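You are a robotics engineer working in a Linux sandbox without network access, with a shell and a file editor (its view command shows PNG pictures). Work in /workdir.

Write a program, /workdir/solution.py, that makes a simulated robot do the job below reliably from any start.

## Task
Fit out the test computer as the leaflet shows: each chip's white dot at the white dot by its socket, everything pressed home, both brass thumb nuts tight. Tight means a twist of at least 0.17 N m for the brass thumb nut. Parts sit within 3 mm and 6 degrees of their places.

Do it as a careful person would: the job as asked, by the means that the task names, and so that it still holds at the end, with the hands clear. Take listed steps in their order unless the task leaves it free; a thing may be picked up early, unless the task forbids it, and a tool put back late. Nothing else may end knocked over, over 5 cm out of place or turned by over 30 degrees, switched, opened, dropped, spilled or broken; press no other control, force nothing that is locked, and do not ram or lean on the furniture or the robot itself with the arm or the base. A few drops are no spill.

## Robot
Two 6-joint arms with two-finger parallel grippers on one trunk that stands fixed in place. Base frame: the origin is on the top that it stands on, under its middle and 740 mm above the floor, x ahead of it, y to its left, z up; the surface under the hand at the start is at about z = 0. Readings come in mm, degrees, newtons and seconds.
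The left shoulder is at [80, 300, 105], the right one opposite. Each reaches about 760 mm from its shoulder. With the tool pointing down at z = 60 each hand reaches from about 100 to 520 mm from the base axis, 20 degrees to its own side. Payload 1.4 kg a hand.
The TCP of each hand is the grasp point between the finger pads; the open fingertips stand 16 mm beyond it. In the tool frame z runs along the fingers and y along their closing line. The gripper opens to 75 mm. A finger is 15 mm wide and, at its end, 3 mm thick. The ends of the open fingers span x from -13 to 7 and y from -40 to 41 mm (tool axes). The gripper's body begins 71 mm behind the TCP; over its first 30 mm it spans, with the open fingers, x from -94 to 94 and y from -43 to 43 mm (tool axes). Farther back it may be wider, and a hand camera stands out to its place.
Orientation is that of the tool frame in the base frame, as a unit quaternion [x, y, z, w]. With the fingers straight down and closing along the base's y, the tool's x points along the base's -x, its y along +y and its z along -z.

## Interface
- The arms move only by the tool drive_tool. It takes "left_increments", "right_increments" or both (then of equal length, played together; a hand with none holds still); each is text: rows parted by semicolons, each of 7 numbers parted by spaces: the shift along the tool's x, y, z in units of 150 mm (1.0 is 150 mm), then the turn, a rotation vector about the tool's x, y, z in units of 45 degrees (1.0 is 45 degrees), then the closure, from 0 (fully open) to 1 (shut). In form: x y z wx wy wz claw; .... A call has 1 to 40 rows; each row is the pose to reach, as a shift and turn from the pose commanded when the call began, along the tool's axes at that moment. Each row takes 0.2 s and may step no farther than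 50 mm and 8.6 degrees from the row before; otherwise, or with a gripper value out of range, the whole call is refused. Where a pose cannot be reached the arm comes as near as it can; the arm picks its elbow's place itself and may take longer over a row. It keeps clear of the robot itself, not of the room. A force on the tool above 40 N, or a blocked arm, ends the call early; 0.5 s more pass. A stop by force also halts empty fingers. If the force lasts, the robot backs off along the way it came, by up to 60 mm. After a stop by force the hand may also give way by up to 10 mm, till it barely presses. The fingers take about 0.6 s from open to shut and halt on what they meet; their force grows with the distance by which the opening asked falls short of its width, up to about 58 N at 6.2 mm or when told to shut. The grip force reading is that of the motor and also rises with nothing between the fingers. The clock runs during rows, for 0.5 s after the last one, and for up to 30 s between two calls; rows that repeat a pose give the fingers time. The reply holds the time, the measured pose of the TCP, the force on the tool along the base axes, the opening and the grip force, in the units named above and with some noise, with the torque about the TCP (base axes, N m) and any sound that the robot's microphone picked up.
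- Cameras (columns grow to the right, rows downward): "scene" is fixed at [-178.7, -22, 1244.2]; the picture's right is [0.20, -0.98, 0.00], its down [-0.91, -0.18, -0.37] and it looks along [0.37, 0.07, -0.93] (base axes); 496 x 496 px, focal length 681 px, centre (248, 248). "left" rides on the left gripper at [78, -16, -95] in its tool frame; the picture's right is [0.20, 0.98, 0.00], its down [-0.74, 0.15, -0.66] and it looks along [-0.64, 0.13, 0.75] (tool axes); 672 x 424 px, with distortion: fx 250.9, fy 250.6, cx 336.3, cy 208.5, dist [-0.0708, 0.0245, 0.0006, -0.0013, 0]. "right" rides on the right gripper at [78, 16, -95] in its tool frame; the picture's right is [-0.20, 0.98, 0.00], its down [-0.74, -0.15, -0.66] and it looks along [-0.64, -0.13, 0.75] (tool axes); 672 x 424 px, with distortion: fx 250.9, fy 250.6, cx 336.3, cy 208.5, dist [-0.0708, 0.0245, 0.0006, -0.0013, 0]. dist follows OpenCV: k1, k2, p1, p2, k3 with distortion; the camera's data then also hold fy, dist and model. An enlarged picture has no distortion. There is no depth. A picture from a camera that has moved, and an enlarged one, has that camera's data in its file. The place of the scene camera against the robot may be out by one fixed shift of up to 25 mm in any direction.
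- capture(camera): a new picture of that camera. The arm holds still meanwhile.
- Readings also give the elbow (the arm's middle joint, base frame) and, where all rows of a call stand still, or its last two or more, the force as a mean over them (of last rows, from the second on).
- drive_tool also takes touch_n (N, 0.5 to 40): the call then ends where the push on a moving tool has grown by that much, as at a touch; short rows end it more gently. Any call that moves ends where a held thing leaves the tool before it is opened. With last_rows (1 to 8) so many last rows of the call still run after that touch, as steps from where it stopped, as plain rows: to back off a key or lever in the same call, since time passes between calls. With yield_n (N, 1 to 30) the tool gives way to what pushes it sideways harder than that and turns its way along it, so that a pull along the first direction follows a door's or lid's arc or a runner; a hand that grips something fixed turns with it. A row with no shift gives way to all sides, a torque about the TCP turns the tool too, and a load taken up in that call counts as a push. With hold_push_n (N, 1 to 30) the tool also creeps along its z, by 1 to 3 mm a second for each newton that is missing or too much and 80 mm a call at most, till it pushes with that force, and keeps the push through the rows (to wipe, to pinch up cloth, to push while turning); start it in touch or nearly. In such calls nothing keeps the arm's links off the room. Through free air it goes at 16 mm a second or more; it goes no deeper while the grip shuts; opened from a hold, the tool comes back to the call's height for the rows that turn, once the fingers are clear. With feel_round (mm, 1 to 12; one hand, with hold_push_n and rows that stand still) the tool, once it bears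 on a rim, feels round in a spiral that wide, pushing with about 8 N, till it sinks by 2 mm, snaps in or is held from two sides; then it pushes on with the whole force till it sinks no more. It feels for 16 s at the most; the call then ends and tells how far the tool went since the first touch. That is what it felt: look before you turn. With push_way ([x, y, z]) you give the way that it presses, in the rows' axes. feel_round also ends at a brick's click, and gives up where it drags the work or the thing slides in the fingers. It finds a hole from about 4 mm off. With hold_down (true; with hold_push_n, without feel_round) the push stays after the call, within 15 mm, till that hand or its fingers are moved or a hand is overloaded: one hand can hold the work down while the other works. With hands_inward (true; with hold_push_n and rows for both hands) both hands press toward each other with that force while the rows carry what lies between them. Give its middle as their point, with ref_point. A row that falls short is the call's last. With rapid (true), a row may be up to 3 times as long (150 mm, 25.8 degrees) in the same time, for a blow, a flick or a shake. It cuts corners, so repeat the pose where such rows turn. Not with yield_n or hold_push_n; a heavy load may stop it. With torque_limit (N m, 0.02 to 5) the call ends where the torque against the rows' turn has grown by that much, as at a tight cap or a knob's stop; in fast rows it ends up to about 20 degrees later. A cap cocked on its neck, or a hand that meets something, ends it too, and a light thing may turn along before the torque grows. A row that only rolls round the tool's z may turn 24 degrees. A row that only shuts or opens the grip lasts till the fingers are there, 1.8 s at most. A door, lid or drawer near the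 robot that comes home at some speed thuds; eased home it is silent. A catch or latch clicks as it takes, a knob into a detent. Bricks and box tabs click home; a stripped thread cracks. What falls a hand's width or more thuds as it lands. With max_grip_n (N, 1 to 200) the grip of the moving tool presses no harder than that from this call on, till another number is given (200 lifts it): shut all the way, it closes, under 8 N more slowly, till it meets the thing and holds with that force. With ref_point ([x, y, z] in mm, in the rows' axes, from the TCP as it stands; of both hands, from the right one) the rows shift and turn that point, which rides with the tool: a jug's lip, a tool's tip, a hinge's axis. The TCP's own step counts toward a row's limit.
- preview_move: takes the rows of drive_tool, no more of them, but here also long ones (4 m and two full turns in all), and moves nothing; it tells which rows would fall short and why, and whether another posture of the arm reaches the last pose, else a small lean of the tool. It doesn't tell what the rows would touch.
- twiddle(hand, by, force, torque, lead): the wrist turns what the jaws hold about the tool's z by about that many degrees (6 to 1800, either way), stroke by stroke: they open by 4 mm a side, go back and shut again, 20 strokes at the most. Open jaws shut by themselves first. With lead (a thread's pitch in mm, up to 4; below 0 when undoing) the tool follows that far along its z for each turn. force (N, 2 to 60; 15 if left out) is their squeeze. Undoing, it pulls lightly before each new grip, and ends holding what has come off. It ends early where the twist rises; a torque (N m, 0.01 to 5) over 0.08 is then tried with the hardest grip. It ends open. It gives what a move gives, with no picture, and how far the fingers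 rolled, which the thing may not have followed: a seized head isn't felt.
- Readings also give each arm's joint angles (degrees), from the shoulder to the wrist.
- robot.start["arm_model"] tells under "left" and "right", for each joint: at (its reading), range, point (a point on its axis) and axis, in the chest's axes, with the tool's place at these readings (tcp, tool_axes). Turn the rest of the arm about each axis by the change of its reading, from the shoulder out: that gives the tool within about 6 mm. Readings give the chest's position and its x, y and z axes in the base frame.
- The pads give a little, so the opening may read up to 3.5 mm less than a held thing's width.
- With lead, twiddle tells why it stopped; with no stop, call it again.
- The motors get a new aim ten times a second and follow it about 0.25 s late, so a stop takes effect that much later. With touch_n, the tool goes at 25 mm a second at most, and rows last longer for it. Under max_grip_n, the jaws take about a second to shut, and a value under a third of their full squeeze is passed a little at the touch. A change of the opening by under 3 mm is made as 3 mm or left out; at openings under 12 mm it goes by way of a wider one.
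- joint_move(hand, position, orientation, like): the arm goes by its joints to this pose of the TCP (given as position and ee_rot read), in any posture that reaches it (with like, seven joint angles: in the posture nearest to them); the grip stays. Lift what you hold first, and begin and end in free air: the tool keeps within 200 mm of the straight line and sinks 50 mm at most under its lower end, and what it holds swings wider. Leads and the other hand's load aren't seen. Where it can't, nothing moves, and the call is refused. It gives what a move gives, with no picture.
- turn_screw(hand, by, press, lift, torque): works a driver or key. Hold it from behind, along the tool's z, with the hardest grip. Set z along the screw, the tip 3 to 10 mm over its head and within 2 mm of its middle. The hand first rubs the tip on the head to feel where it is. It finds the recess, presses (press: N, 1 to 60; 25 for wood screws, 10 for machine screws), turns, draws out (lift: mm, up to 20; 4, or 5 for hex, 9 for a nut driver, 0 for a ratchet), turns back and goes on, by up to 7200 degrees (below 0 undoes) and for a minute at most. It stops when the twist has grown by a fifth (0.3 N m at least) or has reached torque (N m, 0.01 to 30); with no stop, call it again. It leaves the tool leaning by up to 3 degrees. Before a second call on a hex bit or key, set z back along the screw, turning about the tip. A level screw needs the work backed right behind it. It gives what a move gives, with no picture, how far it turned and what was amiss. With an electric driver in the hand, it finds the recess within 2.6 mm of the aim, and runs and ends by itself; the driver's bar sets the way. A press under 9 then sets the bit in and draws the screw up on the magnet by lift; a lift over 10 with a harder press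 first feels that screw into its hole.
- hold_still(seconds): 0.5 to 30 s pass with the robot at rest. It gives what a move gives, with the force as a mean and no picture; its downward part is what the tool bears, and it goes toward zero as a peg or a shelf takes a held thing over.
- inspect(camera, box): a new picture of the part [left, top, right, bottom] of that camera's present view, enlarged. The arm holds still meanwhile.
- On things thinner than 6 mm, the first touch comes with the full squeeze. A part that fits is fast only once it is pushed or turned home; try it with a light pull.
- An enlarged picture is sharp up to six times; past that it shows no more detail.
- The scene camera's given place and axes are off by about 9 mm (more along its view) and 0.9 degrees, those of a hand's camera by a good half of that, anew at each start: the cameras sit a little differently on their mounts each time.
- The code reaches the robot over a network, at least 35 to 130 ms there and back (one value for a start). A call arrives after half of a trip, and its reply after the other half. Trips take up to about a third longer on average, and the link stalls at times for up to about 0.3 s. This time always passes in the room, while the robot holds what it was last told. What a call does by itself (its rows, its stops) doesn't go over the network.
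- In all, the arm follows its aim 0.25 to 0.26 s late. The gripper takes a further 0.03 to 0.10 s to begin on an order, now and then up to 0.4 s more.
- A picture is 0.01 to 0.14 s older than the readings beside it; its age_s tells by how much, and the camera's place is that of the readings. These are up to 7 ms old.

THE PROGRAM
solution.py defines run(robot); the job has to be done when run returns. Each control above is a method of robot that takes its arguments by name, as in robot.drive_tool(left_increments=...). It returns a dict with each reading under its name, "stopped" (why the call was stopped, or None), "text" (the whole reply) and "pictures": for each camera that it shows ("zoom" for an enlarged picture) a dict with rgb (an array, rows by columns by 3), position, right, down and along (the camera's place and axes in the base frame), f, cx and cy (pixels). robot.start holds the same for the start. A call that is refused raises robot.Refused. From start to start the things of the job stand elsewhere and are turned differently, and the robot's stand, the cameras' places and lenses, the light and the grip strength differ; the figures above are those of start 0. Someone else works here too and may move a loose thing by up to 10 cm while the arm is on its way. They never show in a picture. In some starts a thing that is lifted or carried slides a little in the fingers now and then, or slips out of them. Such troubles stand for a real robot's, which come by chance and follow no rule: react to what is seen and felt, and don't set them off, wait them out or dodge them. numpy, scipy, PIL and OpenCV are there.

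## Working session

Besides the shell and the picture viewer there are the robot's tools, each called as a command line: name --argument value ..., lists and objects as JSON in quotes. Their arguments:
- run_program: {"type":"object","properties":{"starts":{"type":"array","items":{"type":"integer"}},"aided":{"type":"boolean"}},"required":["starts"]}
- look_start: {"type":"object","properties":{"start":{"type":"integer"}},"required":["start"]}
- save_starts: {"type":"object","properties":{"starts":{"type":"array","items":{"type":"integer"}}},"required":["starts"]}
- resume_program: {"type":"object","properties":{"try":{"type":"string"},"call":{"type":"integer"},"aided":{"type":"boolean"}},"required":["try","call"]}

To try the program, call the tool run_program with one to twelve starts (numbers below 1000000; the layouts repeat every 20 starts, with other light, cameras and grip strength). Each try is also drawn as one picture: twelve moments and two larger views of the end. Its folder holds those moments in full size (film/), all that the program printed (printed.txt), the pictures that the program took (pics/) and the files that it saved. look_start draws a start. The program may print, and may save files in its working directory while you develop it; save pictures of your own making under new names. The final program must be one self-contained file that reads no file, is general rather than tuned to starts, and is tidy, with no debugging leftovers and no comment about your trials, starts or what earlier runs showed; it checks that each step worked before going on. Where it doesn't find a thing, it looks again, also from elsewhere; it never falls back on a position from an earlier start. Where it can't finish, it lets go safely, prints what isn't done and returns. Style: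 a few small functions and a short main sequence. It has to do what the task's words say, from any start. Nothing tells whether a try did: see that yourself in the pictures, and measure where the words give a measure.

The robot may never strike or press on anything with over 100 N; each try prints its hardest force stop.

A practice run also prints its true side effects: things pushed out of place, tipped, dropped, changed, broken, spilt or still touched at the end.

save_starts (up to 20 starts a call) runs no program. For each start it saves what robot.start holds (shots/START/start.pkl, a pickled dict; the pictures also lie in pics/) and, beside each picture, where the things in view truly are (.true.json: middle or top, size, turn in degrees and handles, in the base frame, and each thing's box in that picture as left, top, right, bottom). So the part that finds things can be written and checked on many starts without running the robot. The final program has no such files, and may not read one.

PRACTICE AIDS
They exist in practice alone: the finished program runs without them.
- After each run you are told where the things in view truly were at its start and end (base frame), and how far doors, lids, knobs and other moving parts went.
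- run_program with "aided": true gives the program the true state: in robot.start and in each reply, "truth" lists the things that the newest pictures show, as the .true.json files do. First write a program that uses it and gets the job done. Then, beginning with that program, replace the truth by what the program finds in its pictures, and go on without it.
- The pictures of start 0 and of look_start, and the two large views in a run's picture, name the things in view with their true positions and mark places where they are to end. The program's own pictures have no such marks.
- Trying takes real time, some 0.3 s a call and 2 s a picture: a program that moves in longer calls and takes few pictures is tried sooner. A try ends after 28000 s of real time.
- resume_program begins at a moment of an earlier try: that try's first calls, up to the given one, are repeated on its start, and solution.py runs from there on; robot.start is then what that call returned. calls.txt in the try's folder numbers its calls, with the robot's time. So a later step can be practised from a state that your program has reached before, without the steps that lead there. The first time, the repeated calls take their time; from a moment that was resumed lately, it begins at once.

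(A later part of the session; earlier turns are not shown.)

run_program --starts '[0]'

```text
start 0: the program ran to its end; ended at 1 s after 10 calls; force stops 0; side effects: none; picture: runs/003_start0/film.png
truly, at the start (base frame, mm): card clamp bar middle [471.0, 128.0, 4.0], turned -160.0 degrees; processor chip middle [260.0, 240.0, 16.0], turned -68.0 degrees; video chip middle [328.0, 312.0, 16.0], turned 112.0 degrees; test rom chip middle [232.0, 308.0, 16.0], turned 112.0 degrees; test rom chip middle [276.0, 319.0, 16.0], turned -68.0 degrees; clock chip middle [338.0, 227.0, 9.0], turned 161.0 degrees; heat sink middle [466.0, 234.0, 6.0], turned -108.0 degrees; blade fuse middle [135.0, 266.0, 3.0], turned -176.0 degrees; blade fuse middle [367.0, 178.0, 3.0], turned -164.0 degrees; memory module middle [184.0, -258.0, 20.0], turned -79.0 degrees; memory module middle [211.0, -252.0, 20.0], turned -79.0 degrees; memory module middle [239.0, -247.0, 20.0], turned -79.0 degrees; memory module middle [266.0, -242.0, 20.0], turned -79.0 degrees; blue plug-in card middle [335.0, -229.0, 41.0], turned -79.0 degrees; yellow plug-in card middle [368.0, -222.0, 41.0], turned -79.0 degrees; red plug-in card middle [301.0, -235.0, 41.0], turned -79.0 degrees
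truly, at the end (base frame, mm): card clamp bar middle [471.0, 128.0, 4.0], turned -160.0 degrees; processor chip middle [260.0, 240.0, 16.0], turned -68.0 degrees; video chip middle [328.0, 312.0, 16.0], turned 112.0 degrees; test rom chip middle [232.0, 308.0, 16.0], turned 112.0 degrees; test rom chip middle [276.0, 319.0, 16.0], turned -68.0 degrees; clock chip middle [338.0, 227.0, 9.0], turned 161.0 degrees; heat sink middle [466.0, 234.0, 6.0], turned -108.0 degrees; blade fuse middle [135.0, 266.0, 3.0], turned -176.0 degrees; blade fuse middle [367.0, 178.0, 3.0], turned -164.0 degrees; memory module middle [184.0, -258.0, 20.0], turned -79.0 degrees; memory module middle [211.0, -252.0, 20.0], turned -79.0 degrees; memory module middle [239.0, -247.0, 20.0], turned -79.0 degrees; memory module middle [266.0, -242.0, 20.0], turned -79.0 degrees; blue plug-in card middle [335.0, -229.0, 41.0], turned -79.0 degrees; yellow plug-in card middle [368.0, -222.0, 41.0], turned -79.0 degrees; red plug-in card middle [301.0, -235.0, 41.0], turned -79.0 degrees
['Refused', 'start']
```

```bash
cd /workdir; ls -R runs/003_start0; cat runs/003_start0/calls.txt; cat runs/003_start0/pics/001*.json; python3 -c "
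import cv2,glob
for f in sorted(glob.glob('runs/003_start0/pics/*.png')): print(f,cv2.imread(f).shape)"
```

```text
runs/003_start0:
calls.txt
film
film.png
pics
printed.txt
solution.py

runs/003_start0/film:
00_0s.png
01_0s.png
02_0s.png
03_0s.png
04_0s.png
05_0s.png
06_1s.png
07_1s.png
08_1s.png
09_1s.png
10_1s.png
11_1s.png

runs/003_start0/pics:
000_left.json
000_left.png
000_right.json
000_right.png
000_scene.json
000_scene.png
001_zoom.json
001_zoom.png
002_zoom.json
002_zoom.png
003_zoom.json
003_zoom.png
004_zoom.json
004_zoom.png
005_zoom.json
005_zoom.png
006_zoom.json
006_zoom.png
007_zoom.json
007_zoom.png
008_zoom.json
008_zoom.png
009_zoom.json
009_zoom.png
010_zoom.json
010_zoom.png
1 0.0 s inspect
2 0.1 s inspect
3 0.2 s inspect
4 0.2 s inspect
5 0.3 s inspect
6 0.3 s inspect
7 0.4 s inspect
8 0.4 s inspect
9 0.5 s inspect
10 0.5 s inspect
{"position": [-178.7, -22.0, 1244.2], "right": [0.1986, -0.9801, 0.0], "down": [-0.9092, -0.1843, -0.3734], "along": [0.366, 0.0742, -0.9277], "f": 1408.2, "cx": 119.9, "cy": 512.5, "age_s": 0.121}runs/003_start0/pics/000_left.png (424, 672, 3)
runs/003_start0/pics/000_right.png (424, 672, 3)
runs/003_start0/pics/000_scene.png (496, 496, 3)
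runs/003_start0/pics/001_zoom.png (496, 496, 3)
runs/003_start0/pics/002_zoom.png (496, 496, 3)
runs/003_start0/pics/003_zoom.png (496, 496, 3)
runs/003_start0/pics/004_zoom.png (496, 496, 3)
runs/003_start0/pics/005_zoom.png (496, 496, 3)
runs/003_start0/pics/006_zoom.png (496, 496, 3)
runs/003_start0/pics/007_zoom.png (496, 496, 3)
runs/003_start0/pics/008_zoom.png (496, 496, 3)
runs/003_start0/pics/009_zoom.png (496, 496, 3)
runs/003_start0/pics/010_zoom.png (496, 496, 3)
```

View /workdir/runs/003_start0/film.png

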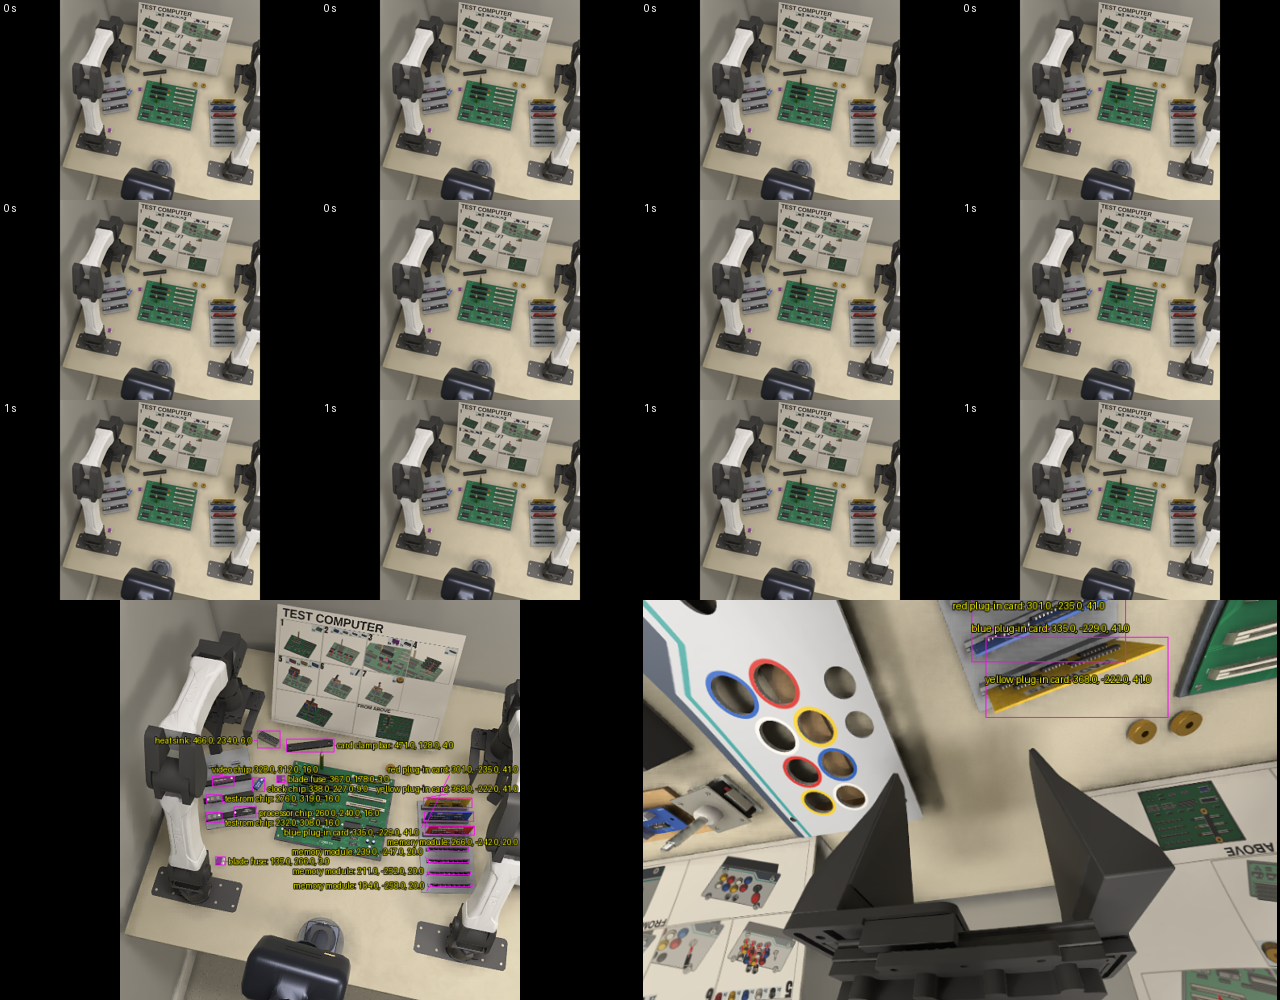

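```bash
cd /workdir; cat > mont.py <<'E'
import sys,cv2,numpy as np
out,cols=sys.argv[1],int(sys.argv[2]); fs=sys.argv[3:]
sc=1.0
if fs[0].startswith('x'): sc=float(fs[0][1:]); fs=fs[1:]
ims=[cv2.imread(f) for f in fs]
ims=[cv2.resize(i,None,fx=sc,fy=sc,interpolation=cv2.INTER_AREA if sc<1 else cv2.INTER_CUBIC) for i in ims]
H=max(i.shape[0] for i in ims);W=max(i.shape[1] for i in ims)
rows=-(-len(ims)//cols)
M=np.zeros((rows*H,cols*W,3),np.uint8)
for k,(i,f) in enumerate(zip(ims,fs)):
    r,c=divmod(k,cols); M[r*H:r*H+i.shape[0],c*W:c*W+i.shape[1]]=i
    cv2.putText(M,f.split('/')[-1][:-4],(c*W+3,r*H+12),0,0.45,(0,0,255),1)
cv2.imwrite(out,M)
E
python3 mont.py v/a.png 3 runs/003_start0/pics/00[2-7]_zoom.png; python3 mont.py v/b.png 3 runs/003_start0/pics/00[89]_zoom.png runs/003_start0/pics/010_zoom.png
```

```text
(no output)
```

View /workdir/v/a.png

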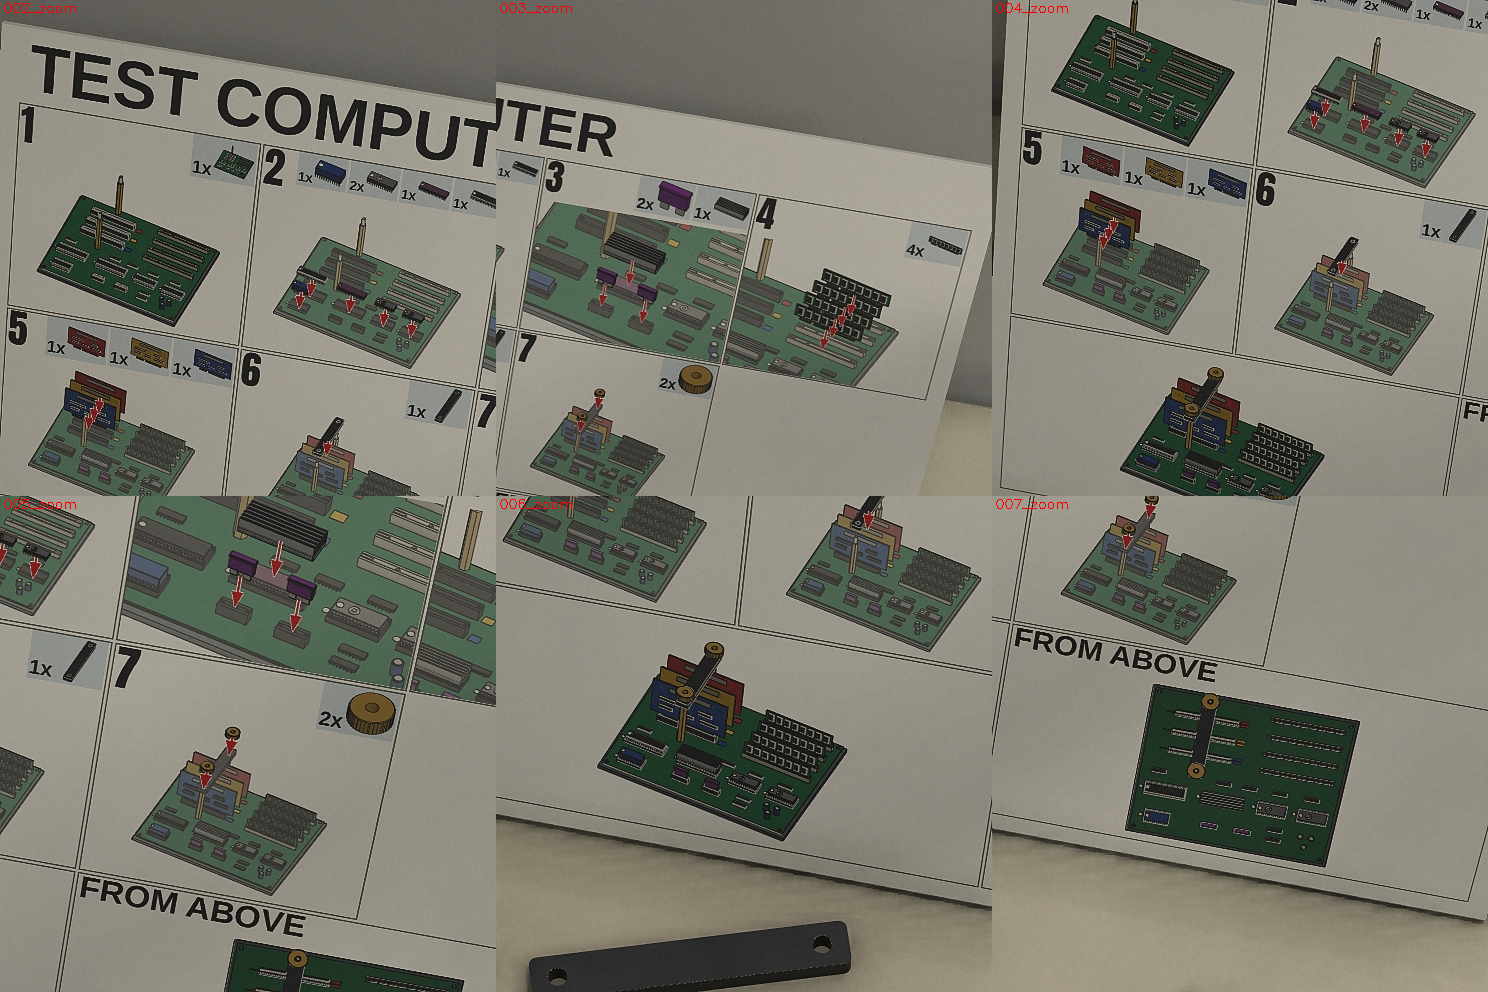

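View /workdir/v/b.png

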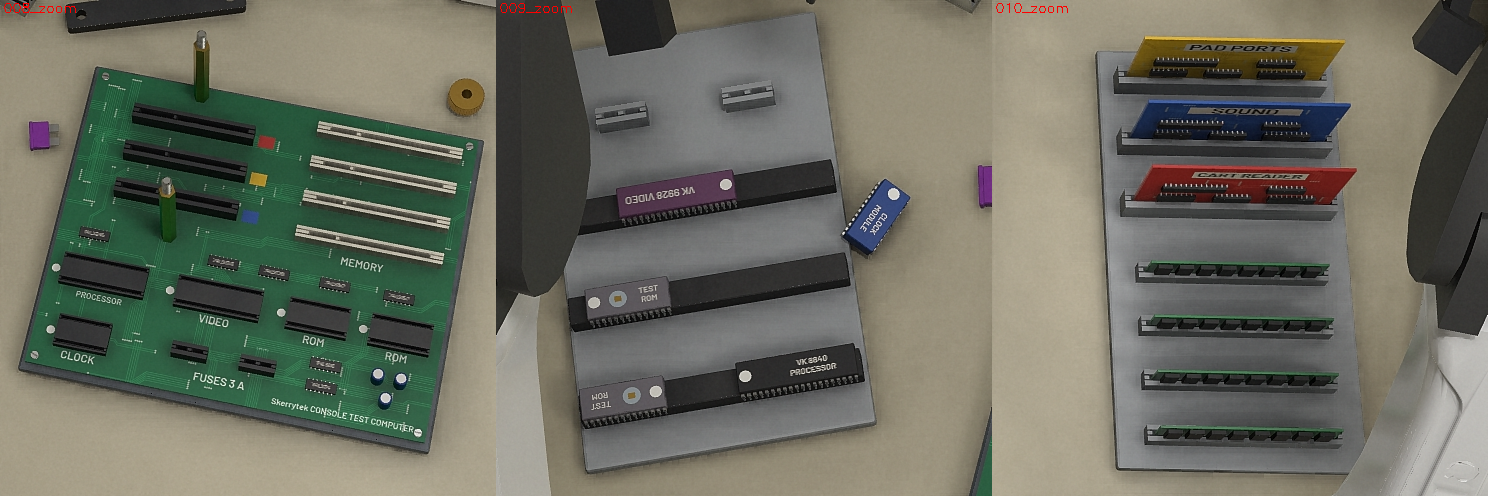

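```bash
cd /workdir; echo "X=1" > helper_test.py; cat > solution.py <<'E'
import time, os, pickle, sys
import numpy as np
from scipy.spatial.transform import Rotation as Rot
LOG=[]
def call(robot,name,**kw):
    t=time.time()
    r=getattr(robot,name)(**kw)
    dt=time.time()-t
    LOG.append((name,kw,{k:(v if k!='pictures' else {c:dict(p) for c,p in v.items()}) for k,v in r.items()} if name in('capture','inspect') else {k:v for k,v in r.items() if k!='pictures'}))
    print(name,'real %.2f'%dt,'t',r.get('t'),'pics',list(r.get('pictures',{})),r['stopped'],r.get('left_position'),r.get('left_ee_rot'),r.get('left_force'))
    return r
def pose(r,h): return np.array(r[h+'_position']),Rot.from_quat(r[h+'_ee_rot'])
def rows(d,w,claw,step=30,hold=0):
    n=int(max(1,np.ceil(np.linalg.norm(d)/step),np.ceil(np.degrees(np.linalg.norm(w))/8)))
    L=[np.r_[d*k/n/150,np.degrees(w)*k/n/45,claw] for k in list(range(1,n+1))+[n]*hold]
    return ';'.join(' '.join('%.5f'%x for x in l) for l in L)
DOWN=Rot.from_quat([0,1,0,0])
def run(robot):
    print(os.getcwd(),os.listdir('.'),os.cpu_count())
    r=robot.start
    cp,cR=np.array([400.,296.7,130]),DOWN
    p,R=pose(r,'left')
    first=True
    def go(r,P,Q,claw=0):
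        p,R=pose(r,'left')
        return call(robot,'drive_tool',left_increments=rows(R.inv().apply(np.array(P)-p),(R.inv()*Q).as_rotvec(),claw))
    r=go(r,[380,250,170],DOWN)
    print(r['text'])
    t=time.time(); print(r['pictures'].keys() , [v['rgb'].shape for v in r['pictures'].values()],time.time()-t)
    P=[330,50,150]
    for k in range(5): r=go(r,P,DOWN)
    r=call(robot,'capture',camera='left'); print(r['text'])
    r=call(robot,'inspect',camera='left',box=[168,0,504,212])
    for d in [1,1,1,1,1,1,-1,-1,-1,-1,-1,-1]:
        r=call(robot,'drive_tool',left_increments=rows(np.array([0,d,0.]),np.zeros(3),0))
    for d in [1,1,1,1,1,1,-1,-1,-1,-1,-1,-1]:
        r=call(robot,'drive_tool',left_increments=rows(np.array([d,0,0.]),np.zeros(3),0))
    for d in [1,1,1,1,1,1,-1,-1,-1,-1,-1,-1]:
        r=call(robot,'drive_tool',left_increments=rows(np.array([0,0,d]),np.zeros(3),0))
    r=call(robot,'hold_still',seconds=2)
    print(call(robot,'preview_move',left_increments='0 0 0 0 1 0 0')['text'])
    pickle.dump(LOG,open('log.pkl','wb'))
E
```

```text
(no output)
```

run_program --starts '[0]'

```text
start 0: the program ran to its end; ended at 36 s after 46 calls; force stops 0; side effects: none; picture: runs/004_start0/film.png
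truly, at the start (base frame, mm): card clamp bar middle [471.0, 128.0, 4.0], turned -160.0 degrees; processor chip middle [260.0, 240.0, 16.0], turned -68.0 degrees; video chip middle [328.0, 312.0, 16.0], turned 112.0 degrees; test rom chip middle [232.0, 308.0, 16.0], turned 112.0 degrees; test rom chip middle [276.0, 319.0, 16.0], turned -68.0 degrees; clock chip middle [338.0, 227.0, 9.0], turned 161.0 degrees; heat sink middle [466.0, 234.0, 6.0], turned -108.0 degrees; blade fuse middle [135.0, 266.0, 3.0], turned -176.0 degrees; blade fuse middle [367.0, 178.0, 3.0], turned -164.0 degrees; memory module middle [184.0, -258.0, 20.0], turned -79.0 degrees; memory module middle [211.0, -252.0, 20.0], turned -79.0 degrees; memory module middle [239.0, -247.0, 20.0], turned -79.0 degrees; memory module middle [266.0, -242.0, 20.0], turned -79.0 degrees; blue plug-in card middle [335.0, -229.0, 41.0], turned -79.0 degrees; yellow plug-in card middle [368.0, -222.0, 41.0], turned -79.0 degrees; red plug-in card middle [301.0, -235.0, 41.0], turned -79.0 degrees
truly, at the end (base frame, mm): card clamp bar middle [471.0, 128.0, 4.0], turned -160.0 degrees; processor chip middle [260.0, 240.0, 16.0], turned -68.0 degrees; video chip middle [328.0, 312.0, 16.0], turned 112.0 degrees; test rom chip middle [232.0, 308.0, 16.0], turned 112.0 degrees; test rom chip middle [276.0, 319.0, 16.0], turned -68.0 degrees; clock chip middle [338.0, 227.0, 9.0], turned 161.0 degrees; heat sink middle [466.0, 234.0, 6.0], turned -108.0 degrees; blade fuse middle [135.0, 266.0, 3.0], turned -176.0 degrees; blade fuse middle [367.0, 178.0, 3.0], turned -164.0 degrees; memory module middle [184.0, -258.0, 20.0], turned -79.0 degrees; memory module middle [211.0, -252.0, 20.0], turned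 -79.0 degrees; memory module middle [239.0, -247.0, 20.0], turned -79.0 degrees; memory module middle [266.0, -242.0, 20.0], turned -79.0 degrees; blue plug-in card middle [335.0, -229.0, 41.0], turned -79.0 degrees; yellow plug-in card middle [368.0, -222.0, 41.0], turned -79.0 degrees; red plug-in card middle [301.0, -235.0, 41.0], turned -79.0 degrees
[1.8, -1.6, 0.9]
drive_tool real 0.16 t 19.2 pics [] None [325.3, 54.6, 145.0] [0.0, 1.0, 0.0, 0.001] [3.1, -1.3, 1.3]
drive_tool real 0.16 t 20.0 pics [] None [324.9, 53.4, 144.8] [0.0, 1.0, 0.0, 0.001] [0.8, 0.0, 0.9]
drive_tool real 0.16 t 20.8 pics [] None [325.5, 54.5, 144.8] [-0.002, 1.0, 0.0, 0.001] [-4.6, 3.5, -3.3]
drive_tool real 0.16 t 21.5 pics [] None [325.0, 53.9, 145.0] [-0.001, 1.0, 0.0, 0.001] [0.7, -0.9, -0.9]
drive_tool real 0.22 t 22.3 pics [] None [325.4, 54.3, 145.1] [-0.001, 1.0, 0.0, 0.001] [-1.0, 1.0, -1.5]
drive_tool real 0.16 t 23.0 pics [] None [326.5, 53.4, 146.2] [-0.001, 1.0, -0.002, 0.003] [-1.3, 1.0, -2.4]
drive_tool real 0.16 t 23.8 pics [] None [327.7, 53.4, 146.5] [-0.002, 1.0, -0.002, 0.004] [-1.3, 0.6, 0.1]
drive_tool real 0.15 t 24.5 pics [] None [327.6, 53.4, 146.6] [-0.002, 1.0, -0.002, 0.004] [-1.3, 0.5, -1.5]
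drive_tool real 0.16 t 25.3 pics [] None [328.0, 53.6, 146.5] [-0.001, 1.0, -0.002, 0.004] [-0.5, -0.2, -0.5]
drive_tool real 0.16 t 26.0 pics [] None [327.8, 53.8, 145.2] [-0.001, 1.0, -0.002, 0.003] [1.0, -1.2, 0.7]
drive_tool real 0.16 t 26.8 pics [] None [327.7, 53.7, 143.5] [-0.001, 1.0, -0.002, 0.003] [4.1, -3.9, 2.6]
drive_tool real 0.21 t 27.5 pics [] None [328.6, 53.8, 143.3] [-0.001, 1.0, -0.002, 0.004] [-1.1, 0.5, 1.1]
drive_tool real 0.15 t 28.3 pics [] None [328.4, 53.7, 141.4] [-0.001, 1.0, -0.002, 0.003] [2.5, -1.7, 2.2]
drive_tool real 0.16 t 29.0 pics [] None [329.1, 53.6, 140.6] [-0.001, 1.0, -0.002, 0.004] [-0.3, -0.6, -0.2]
drive_tool real 0.16 t 29.8 pics [] None [328.9, 53.6, 140.9] [-0.001, 1.0, -0.002, 0.003] [-2.2, 1.6, -1.3]
drive_tool real 0.17 t 30.6 pics [] None [328.9, 52.7, 142.7] [0.001, 1.0, -0.003, 0.006] [3.3, -3.3, 1.9]
drive_tool real 0.16 t 31.3 pics [] None [329.4, 53.4, 143.5] [-0.001, 1.0, -0.003, 0.005] [-5.7, 3.5, -3.0]
drive_tool real 0.16 t 32.0 pics [] None [329.5, 53.7, 144.6] [-0.001, 1.0, -0.003, 0.005] [1.0, -1.2, -0.2]
drive_tool real 0.20 t 32.8 pics [] None [328.8, 52.7, 145.0] [0.001, 1.0, -0.003, 0.005] [0.2, 0.3, -1.3]
drive_tool real 0.16 t 33.5 pics [] None [329.3, 52.3, 146.5] [0.001, 1.0, -0.003, 0.005] [-2.0, 2.2, -1.4]
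hold_still real 0.40 t 36.1 pics [] None [329.4, 52.3, 146.6] [0.001, 1.0, -0.003, 0.006] [-2.5, 1.7, -1.2]
preview_move real 0.07 t None pics [] None None None None
left hand would fall short: row 1 (row 1: joint 4 at its end (1 is at the shoulder); short by 1.0 mm and 45.0 degrees; no clear posture reaches the last pose from here)
```

```bash
cd /workdir; ls runs/*/ | tail -12
```

```text
pics
printed.txt
solution.py

runs/004_start0/:
calls.txt
film
film.png
log.pkl
pics
printed.txt
solution.py
```

```bash
cd /workdir; cut -c1-220 runs/004_start0/printed.txt | head -90; ls runs/004_start0/pics
```

```text
/workdir/runs/004_start0 ['.link', 'solution.py', 'printed.txt', 'pics'] 2
drive_tool real 0.27 t 1.1 pics [] None [382.0, 258.8, 156.1] [0.002, 1.0, -0.002, -0.005] [-0.5, -0.2, -1.6]
t: 1.1
left_position: [382.0, 258.8, 156.1]
left_ee_rot: [0.002, 1.0, -0.002, -0.005]
left_force: [-0.5, -0.2, -1.6]
left_wrist_torque: [0.01, -0.04, -0.01]
left_grip_width: 74.9
left_grasp_force: 0.1
left_joint angles: [6.3, 22.9, 0.0, 69.9, 87.7, 89.8, 6.1]
left_elbow: [182.0, 285.9, 348.0]
left hand out of reach, approached as far as the arm can: row 3 (row 3: joint 4 at its end (1 is at the shoulder); short by 13.0 mm and 0.0 degrees)
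right_position: [396.6, -296.3, 121.9]
right_ee_rot: [0.0, 1.0, 0.003, -0.013]
right_force: [0.0, -1.0, 0.1]
right_wrist_torque: [0.01, -0.02, 0.0]
right_grip_width: 74.9
right_grasp_force: 0.0
right_joint angles: [0.5, 25.9, 0.0, 73.7, 82.0, 89.7, 0.4]
right_elbow: [194.9, -299.0, 342.0]
left joints allow a turn about the tool's z of: [130.0, -110.0]
chest position: [-0.0, 0.1, 105.0]
chest axes: [[1.0, 0.0, 0.0], [0.0, 1.0, 0.0], [0.0, 0.0, 1.0]]
dict_keys([]) [] 3.0994415283203125e-06
drive_tool real 0.41 t 3.3 pics [] None [335.4, 74.7, 152.6] [-0.001, 1.0, -0.003, 0.008] [-2.3, 1.6, -0.9]
drive_tool real 0.16 t 4.1 pics [] None [333.7, 67.5, 150.7] [-0.002, 1.0, -0.003, 0.008] [-3.2, 2.0, -2.1]
drive_tool real 0.17 t 4.8 pics [] None [330.9, 59.8, 149.2] [-0.003, 1.0, -0.003, 0.007] [-6.4, 3.4, -4.2]
drive_tool real 0.16 t 5.6 pics [] None [329.9, 56.7, 148.4] [-0.001, 1.0, -0.003, 0.006] [-2.7, 1.8, -0.5]
drive_tool real 0.28 t 6.3 pics [] None [329.8, 54.6, 147.4] [0.0, 1.0, -0.003, 0.005] [-1.2, 2.8, -1.5]
capture real 0.45 t None pics ['left'] None None None None
taken
inspect real 0.44 t None pics ['zoom'] None None None None
drive_tool real 0.16 t 7.2 pics [] None [330.3, 54.7, 147.4] [-0.001, 1.0, -0.003, 0.005] [1.6, 0.1, -0.1]
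drive_tool real 0.16 t 7.9 pics [] None [329.9, 55.4, 146.3] [-0.001, 1.0, -0.002, 0.004] [1.2, -0.5, 0.5]
drive_tool real 0.16 t 8.7 pics [] None [329.9, 55.4, 146.3] [-0.001, 1.0, -0.002, 0.004] [1.3, -1.6, 1.5]
drive_tool real 0.15 t 9.4 pics [] None [329.4, 56.5, 144.5] [-0.002, 1.0, 0.0, 0.001] [-1.2, 1.2, 0.0]
drive_tool real 0.15 t 10.2 pics [] None [329.6, 57.2, 144.4] [-0.002, 1.0, 0.0, 0.001] [4.8, -3.5, 2.8]
drive_tool real 0.15 t 10.9 pics [] None [328.7, 57.7, 143.9] [-0.001, 1.0, 0.0, 0.001] [2.0, -1.7, 0.7]
drive_tool real 0.22 t 11.7 pics [] None [328.7, 57.7, 143.9] [-0.002, 1.0, 0.0, 0.001] [1.8, -1.7, 1.2]
drive_tool real 0.16 t 12.4 pics [] None [328.5, 57.4, 143.9] [-0.001, 1.0, 0.0, 0.001] [0.8, 0.0, 1.0]
drive_tool real 0.17 t 13.2 pics [] None [328.5, 56.8, 144.1] [-0.001, 1.0, 0.0, 0.001] [-1.6, 0.9, -0.3]
drive_tool real 0.16 t 13.9 pics [] None [328.3, 56.4, 144.2] [0.0, 1.0, 0.0, 0.001] [-1.7, 0.8, -1.3]
drive_tool real 0.15 t 14.7 pics [] None [328.9, 55.4, 145.4] [0.0, 1.0, -0.002, 0.004] [-2.5, 2.1, -1.1]
drive_tool real 0.17 t 15.5 pics [] None [330.1, 54.4, 146.3] [0.0, 1.0, -0.003, 0.004] [-5.2, 4.0, -3.0]
drive_tool real 0.17 t 16.2 pics [] None [329.9, 53.9, 146.5] [0.0, 1.0, -0.003, 0.005] [-1.2, 0.7, 0.6]
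drive_tool real 0.22 t 17.0 pics [] None [329.3, 53.6, 146.6] [0.0, 1.0, -0.003, 0.005] [2.5, -1.3, 0.9]
drive_tool real 0.16 t 17.8 pics [] None [327.7, 54.3, 144.5] [-0.001, 1.0, 0.0, 0.002] [-3.0, 3.3, -3.5]
drive_tool real 0.16 t 18.5 pics [] None [327.2, 54.0, 145.0] [0.0, 1.0, -0.001, 0.002] [1.8, -1.6, 0.9]
drive_tool real 0.16 t 19.2 pics [] None [325.3, 54.6, 145.0] [0.0, 1.0, 0.0, 0.001] [3.1, -1.3, 1.3]
drive_tool real 0.16 t 20.0 pics [] None [324.9, 53.4, 144.8] [0.0, 1.0, 0.0, 0.001] [0.8, 0.0, 0.9]
drive_tool real 0.16 t 20.8 pics [] None [325.5, 54.5, 144.8] [-0.002, 1.0, 0.0, 0.001] [-4.6, 3.5, -3.3]
drive_tool real 0.16 t 21.5 pics [] None [325.0, 53.9, 145.0] [-0.001, 1.0, 0.0, 0.001] [0.7, -0.9, -0.9]
drive_tool real 0.22 t 22.3 pics [] None [325.4, 54.3, 145.1] [-0.001, 1.0, 0.0, 0.001] [-1.0, 1.0, -1.5]
drive_tool real 0.16 t 23.0 pics [] None [326.5, 53.4, 146.2] [-0.001, 1.0, -0.002, 0.003] [-1.3, 1.0, -2.4]
drive_tool real 0.16 t 23.8 pics [] None [327.7, 53.4, 146.5] [-0.002, 1.0, -0.002, 0.004] [-1.3, 0.6, 0.1]
drive_tool real 0.15 t 24.5 pics [] None [327.6, 53.4, 146.6] [-0.002, 1.0, -0.002, 0.004] [-1.3, 0.5, -1.5]
drive_tool real 0.16 t 25.3 pics [] None [328.0, 53.6, 146.5] [-0.001, 1.0, -0.002, 0.004] [-0.5, -0.2, -0.5]
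drive_tool real 0.16 t 26.0 pics [] None [327.8, 53.8, 145.2] [-0.001, 1.0, -0.002, 0.003] [1.0, -1.2, 0.7]
drive_tool real 0.16 t 26.8 pics [] None [327.7, 53.7, 143.5] [-0.001, 1.0, -0.002, 0.003] [4.1, -3.9, 2.6]
drive_tool real 0.21 t 27.5 pics [] None [328.6, 53.8, 143.3] [-0.001, 1.0, -0.002, 0.004] [-1.1, 0.5, 1.1]
drive_tool real 0.15 t 28.3 pics [] None [328.4, 53.7, 141.4] [-0.001, 1.0, -0.002, 0.003] [2.5, -1.7, 2.2]
drive_tool real 0.16 t 29.0 pics [] None [329.1, 53.6, 140.6] [-0.001, 1.0, -0.002, 0.004] [-0.3, -0.6, -0.2]
drive_tool real 0.16 t 29.8 pics [] None [328.9, 53.6, 140.9] [-0.001, 1.0, -0.002, 0.003] [-2.2, 1.6, -1.3]
drive_tool real 0.17 t 30.6 pics [] None [328.9, 52.7, 142.7] [0.001, 1.0, -0.003, 0.006] [3.3, -3.3, 1.9]
drive_tool real 0.16 t 31.3 pics [] None [329.4, 53.4, 143.5] [-0.001, 1.0, -0.003, 0.005] [-5.7, 3.5, -3.0]
drive_tool real 0.16 t 32.0 pics [] None [329.5, 53.7, 144.6] [-0.001, 1.0, -0.003, 0.005] [1.0, -1.2, -0.2]
drive_tool real 0.20 t 32.8 pics [] None [328.8, 52.7, 145.0] [0.001, 1.0, -0.003, 0.005] [0.2, 0.3, -1.3]
drive_tool real 0.16 t 33.5 pics [] None [329.3, 52.3, 146.5] [0.001, 1.0, -0.003, 0.005] [-2.0, 2.2, -1.4]
hold_still real 0.40 t 36.1 pics [] None [329.4, 52.3, 146.6] [0.001, 1.0, -0.003, 0.006] [-2.5, 1.7, -1.2]
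preview_move real 0.07 t None pics [] None None None None
left hand would fall short: row 1 (row 1: joint 4 at its end (1 is at the shoulder); short by 1.0 mm and 45.0 degrees; no clear posture reaches the last pose from here)
000_left.json
000_left.png
000_right.json
000_right.png
000_scene.json
000_scene.png
008_left.json
008_left.png
009_zoom.json
009_zoom.png
```

```bash
cd /workdir; python3 mont.py v/a.png 2 runs/004_start0/pics/008_left.png runs/004_start0/pics/009_zoom.png; cat runs/004_start0/pics/009_zoom.json; cat > kin.py <<'E'
import numpy as np
from scipy.spatial.transform import Rotation as Rot
class Kin:
    def __init__(s,start,h):
        m=start['arm_model'][h]; k=[0,1,3,4,5,6]
        c=np.array(start['chest position'])
        s.at=np.array(m['at'])[k]; s.rng=np.array(m['range'])[k]; s.pt=np.array(m['point'])[k]+[0,0,105]; s.ax=np.array(m['axis'])[k]
        s.ax/=np.linalg.norm(s.ax,axis=1)[:,None]
        s.T0=np.eye(4); s.T0[:3,:3]=Rot.from_matrix(np.array(m['tool_axes']).T).as_matrix(); s.T0[:3,3]=np.array(m['tcp'])+[0,0,105]
    def fk(s,q,full=False):
        T=np.eye(4); P=[];A=[]
        for p,a,d in zip(s.pt,s.ax,np.radians(q-s.at)):
            P.append(T[:3,:3]@p+T[:3,3]);A.append(T[:3,:3]@a)
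            E=np.eye(4); E[:3,:3]=Rot.from_rotvec(a*d).as_matrix(); E[:3,3]=p-E[:3,:3]@p
            T=T@E
        T=T@s.T0
        return (T,np.array(P),np.array(A)) if full else T
    def jac(s,q):
        T,P,A=s.fk(q,True)
        return T,np.vstack([np.cross(A,T[:3,3]-P).T,A.T])
    def ik(s,G,q=None,clip=True):
        q=s.at.copy() if q is None else np.array(q,float)
        for i in range(60):
            T,J=s.jac(q)
            e=np.r_[G[:3,3]-T[:3,3],200*Rot.from_matrix(G[:3,:3]@T[:3,:3].T).as_rotvec()]
            if np.linalg.norm(e)<0.01: break
            J[3:]*=200
            d=np.linalg.solve(J.T@J+25*np.eye(6),J.T@e)
            q=q+np.degrees(d)*min(1,0.4/np.abs(d).max())
            if clip: q=np.clip(q,s.rng[:,0],s.rng[:,1])
        return q,np.linalg.norm(e)
def pose(p,R):
    T=np.eye(4);T[:3,:3]=R.as_matrix();T[:3,3]=p;return T
DOWN=Rot.from_quat([0,1,0,0])
if __name__=='__main__':
    import pickle
    st=pickle.load(open('shots/0/start.pkl','rb'));K=Kin(st,'left')
    for n,kw,r in pickle.load(open('runs/004_start0/log.pkl','rb'))[:12]:
        if 'left_position' in r:
            q=np.array(r['left_joint angles'])[[0,1,3,4,5,6]];T=K.fk(q)
            print(q,(T[:3,3]-r['left_position']).round(1),np.degrees((Rot.from_matrix(T[:3,:3])*Rot.from_quat(r['left_ee_rot']).inv()).as_rotvec()).round(2))
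    for tilt in [0,15,30]:
      print('tilt',tilt)
      for rad in range(80,620,40):
        ok=[z for z in range(0,400,10) if K.ik(pose([60+rad,300,z],Rot.from_euler('y',-tilt,degrees=True)*DOWN))[1]<0.5]
        print(rad,ok[:1],ok[-1:])
E
python3 kin.py
```

```text
{"position": [251.6, 38.5, 240.9], "right": [-0.2064, 0.9784, -0.0062], "down": [0.7321, 0.1586, 0.6625], "along": [0.6492, 0.1322, -0.7491], "f": 472.6, "cx": 335.0, "cy": 415.6, "age_s": 0.112}[ 6.3 22.9 69.9 87.7 89.8  6.1] [0.  0.4 0.2] [ 0.09 -0.06  0.04]
[35.3 27.1 64.4 87.6 90.3 35.4] [-0.1  0.3  0. ] [ 0.07  0.01 -0.  ]
[36.3 27.8 63.7 87.5 90.3 36.5] [ 0.2 -0.   0.4] [-0.01 -0.07 -0.02]
[37.4 28.6 63.  87.6 90.2 37.7] [ 0.3 -0.2 -0.1] [ 0.02  0.04 -0.03]
[37.9 28.8 62.9 87.6 90.3 38. ] [-0.2  0.2 -0.2] [ 0.15 -0.05 -0.  ]
[38.  29.3 62.4 87.6 90.1 38.1] [ 0.7  0.1 -0.2] [-0.01 -0.04  0.11]
[38.  29.3 62.3 87.6 90.1 38.1] [ 0.4 -0.2  0.2] [-0.07 -0.12 -0.  ]
[37.9 29.3 62.6 87.6 90.1 38.1] [0.5 0.2 0.1] [ 0.  -0.   0.1]
[37.9 29.3 62.6 87.6 90.1 38.1] [0.5 0.2 0.1] [ 0.  -0.   0.1]
[37.9 29.3 63.1 87.5 90.1 38. ] [ 0.  -0.1  0. ] [ 0.02 -0.03 -0.12]
tilt 0
80 [0] [130]
120 [0] [150]
160 [0] [170]
200 [0] [170]
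240 [0] [170]
280 [0] [170]
320 [0] [160]
360 [0] [140]
400 [0] [110]
440 [0] [60]
480 [] []
520 [] []
560 [] []
600 [] []
tilt 15
80 [0] [160]
120 [0] [190]
160 [0] [210]
200 [0] [230]
240 [0] [230]
280 [0] [230]
320 [0] [230]
360 [0] [220]
400 [0] [200]
440 [0] [170]
480 [0] [120]
520 [0] [50]
560 [] []
600 [] []
tilt 30
80 [0] [200]
120 [0] [240]
160 [0] [270]
200 [0] [290]
240 [0] [300]
280 [0] [300]
320 [0] [300]
360 [0] [290]
400 [0] [280]
440 [0] [260]
480 [0] [220]
520 [0] [170]
560 [0] [110]
600 [0] [10]
```

View /workdir/v/a.png

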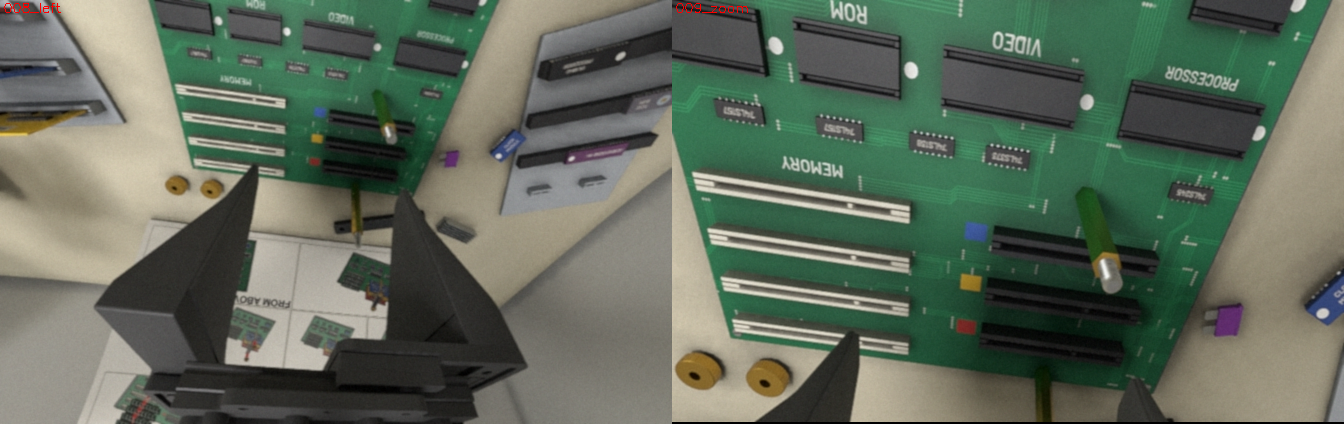

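```bash
cd /workdir; rm helper_test.py; cat > lab.py <<'E'
import time, os, pickle, sys, json
import numpy as np, cv2
from scipy.spatial.transform import Rotation as Rot
from kin import *
def proj(p,X):
    X=np.atleast_2d(X)-np.array(p['position']); R=np.array([p['right'],p['down'],p['along']]); c=X@R.T
    x=c[:,:2]/c[:,2:]
    if 'dist' in p:
        k1,k2,p1,p2,k3=p['dist']; r2=(x**2).sum(1,keepdims=True); a,b=x[:,:1],x[:,1:]
        x=x*(1+k1*r2+k2*r2**2)+np.hstack([2*p1*a*b+p2*(r2+2*a*a),p1*(r2+2*b*b)+2*p2*a*b])
    return x*[p['f'],p.get('fy',p['f'])]+[p['cx'],p['cy']]
def load(f):
    p=json.load(open(f[:-4]+'.json')); p['rgb']=cv2.imread(f)[...,::-1].copy(); return p
def ortho(p,T,x0,x1,y0,y1,z,res):
    u,v=np.meshgrid(np.arange(x0,x1,res),np.arange(y1,y0,-res))
    X=np.stack([u,v,0*u+z],-1).reshape(-1,3)@T[:3,:3].T+T[:3,3]
    m=proj(p,X).reshape(*u.shape,2).astype(np.float32)
    return cv2.remap(p['rgb'],m[...,0],m[...,1],cv2.INTER_CUBIC)
def zoom_at(robot,p,X,size=83,cam='scene'):
    u,v=proj(p,X)[0]; H,W=p['rgb'].shape[:2]
    u=np.clip(u,size/2,W-size/2);v=np.clip(v,size/2,H-size/2)
    return robot.inspect(camera=cam,box=[int(u-size/2),int(v-size/2),int(u-size/2)+size,int(v-size/2)+size])['pictures']['zoom']
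E
cat > solution.py <<'E'
import sys; sys.path.insert(0,'/workdir')
from lab import *
def run(robot):
    p=robot.start['pictures']['scene']
    o=ortho(p,np.eye(4),100,450,-200,400,8,2.0).astype(int)
    g=(o[...,1]>o[...,0]*1.5)&(o[...,1]>o[...,2]*1.1)
    v,u=np.nonzero(g); c=np.array([100+2*np.median(u),400-2*np.median(v),8])
    print(c)
    zoom_at(robot,p,c,180)
    for dx in (65,-65):
        for dy in (70,-70):
            zoom_at(robot,p,c+[dx,dy,0],90)
    T={t['name']:t for t in robot.start['truth']['things']} if isinstance(robot.start['truth'],dict) else {t['name']:t for t in robot.start['truth']}
    print(robot.start['truth'])
    for n in T:
        print(n); zoom_at(robot,p,T[n]['centre'],83)
E
```

```text
(no output)
```

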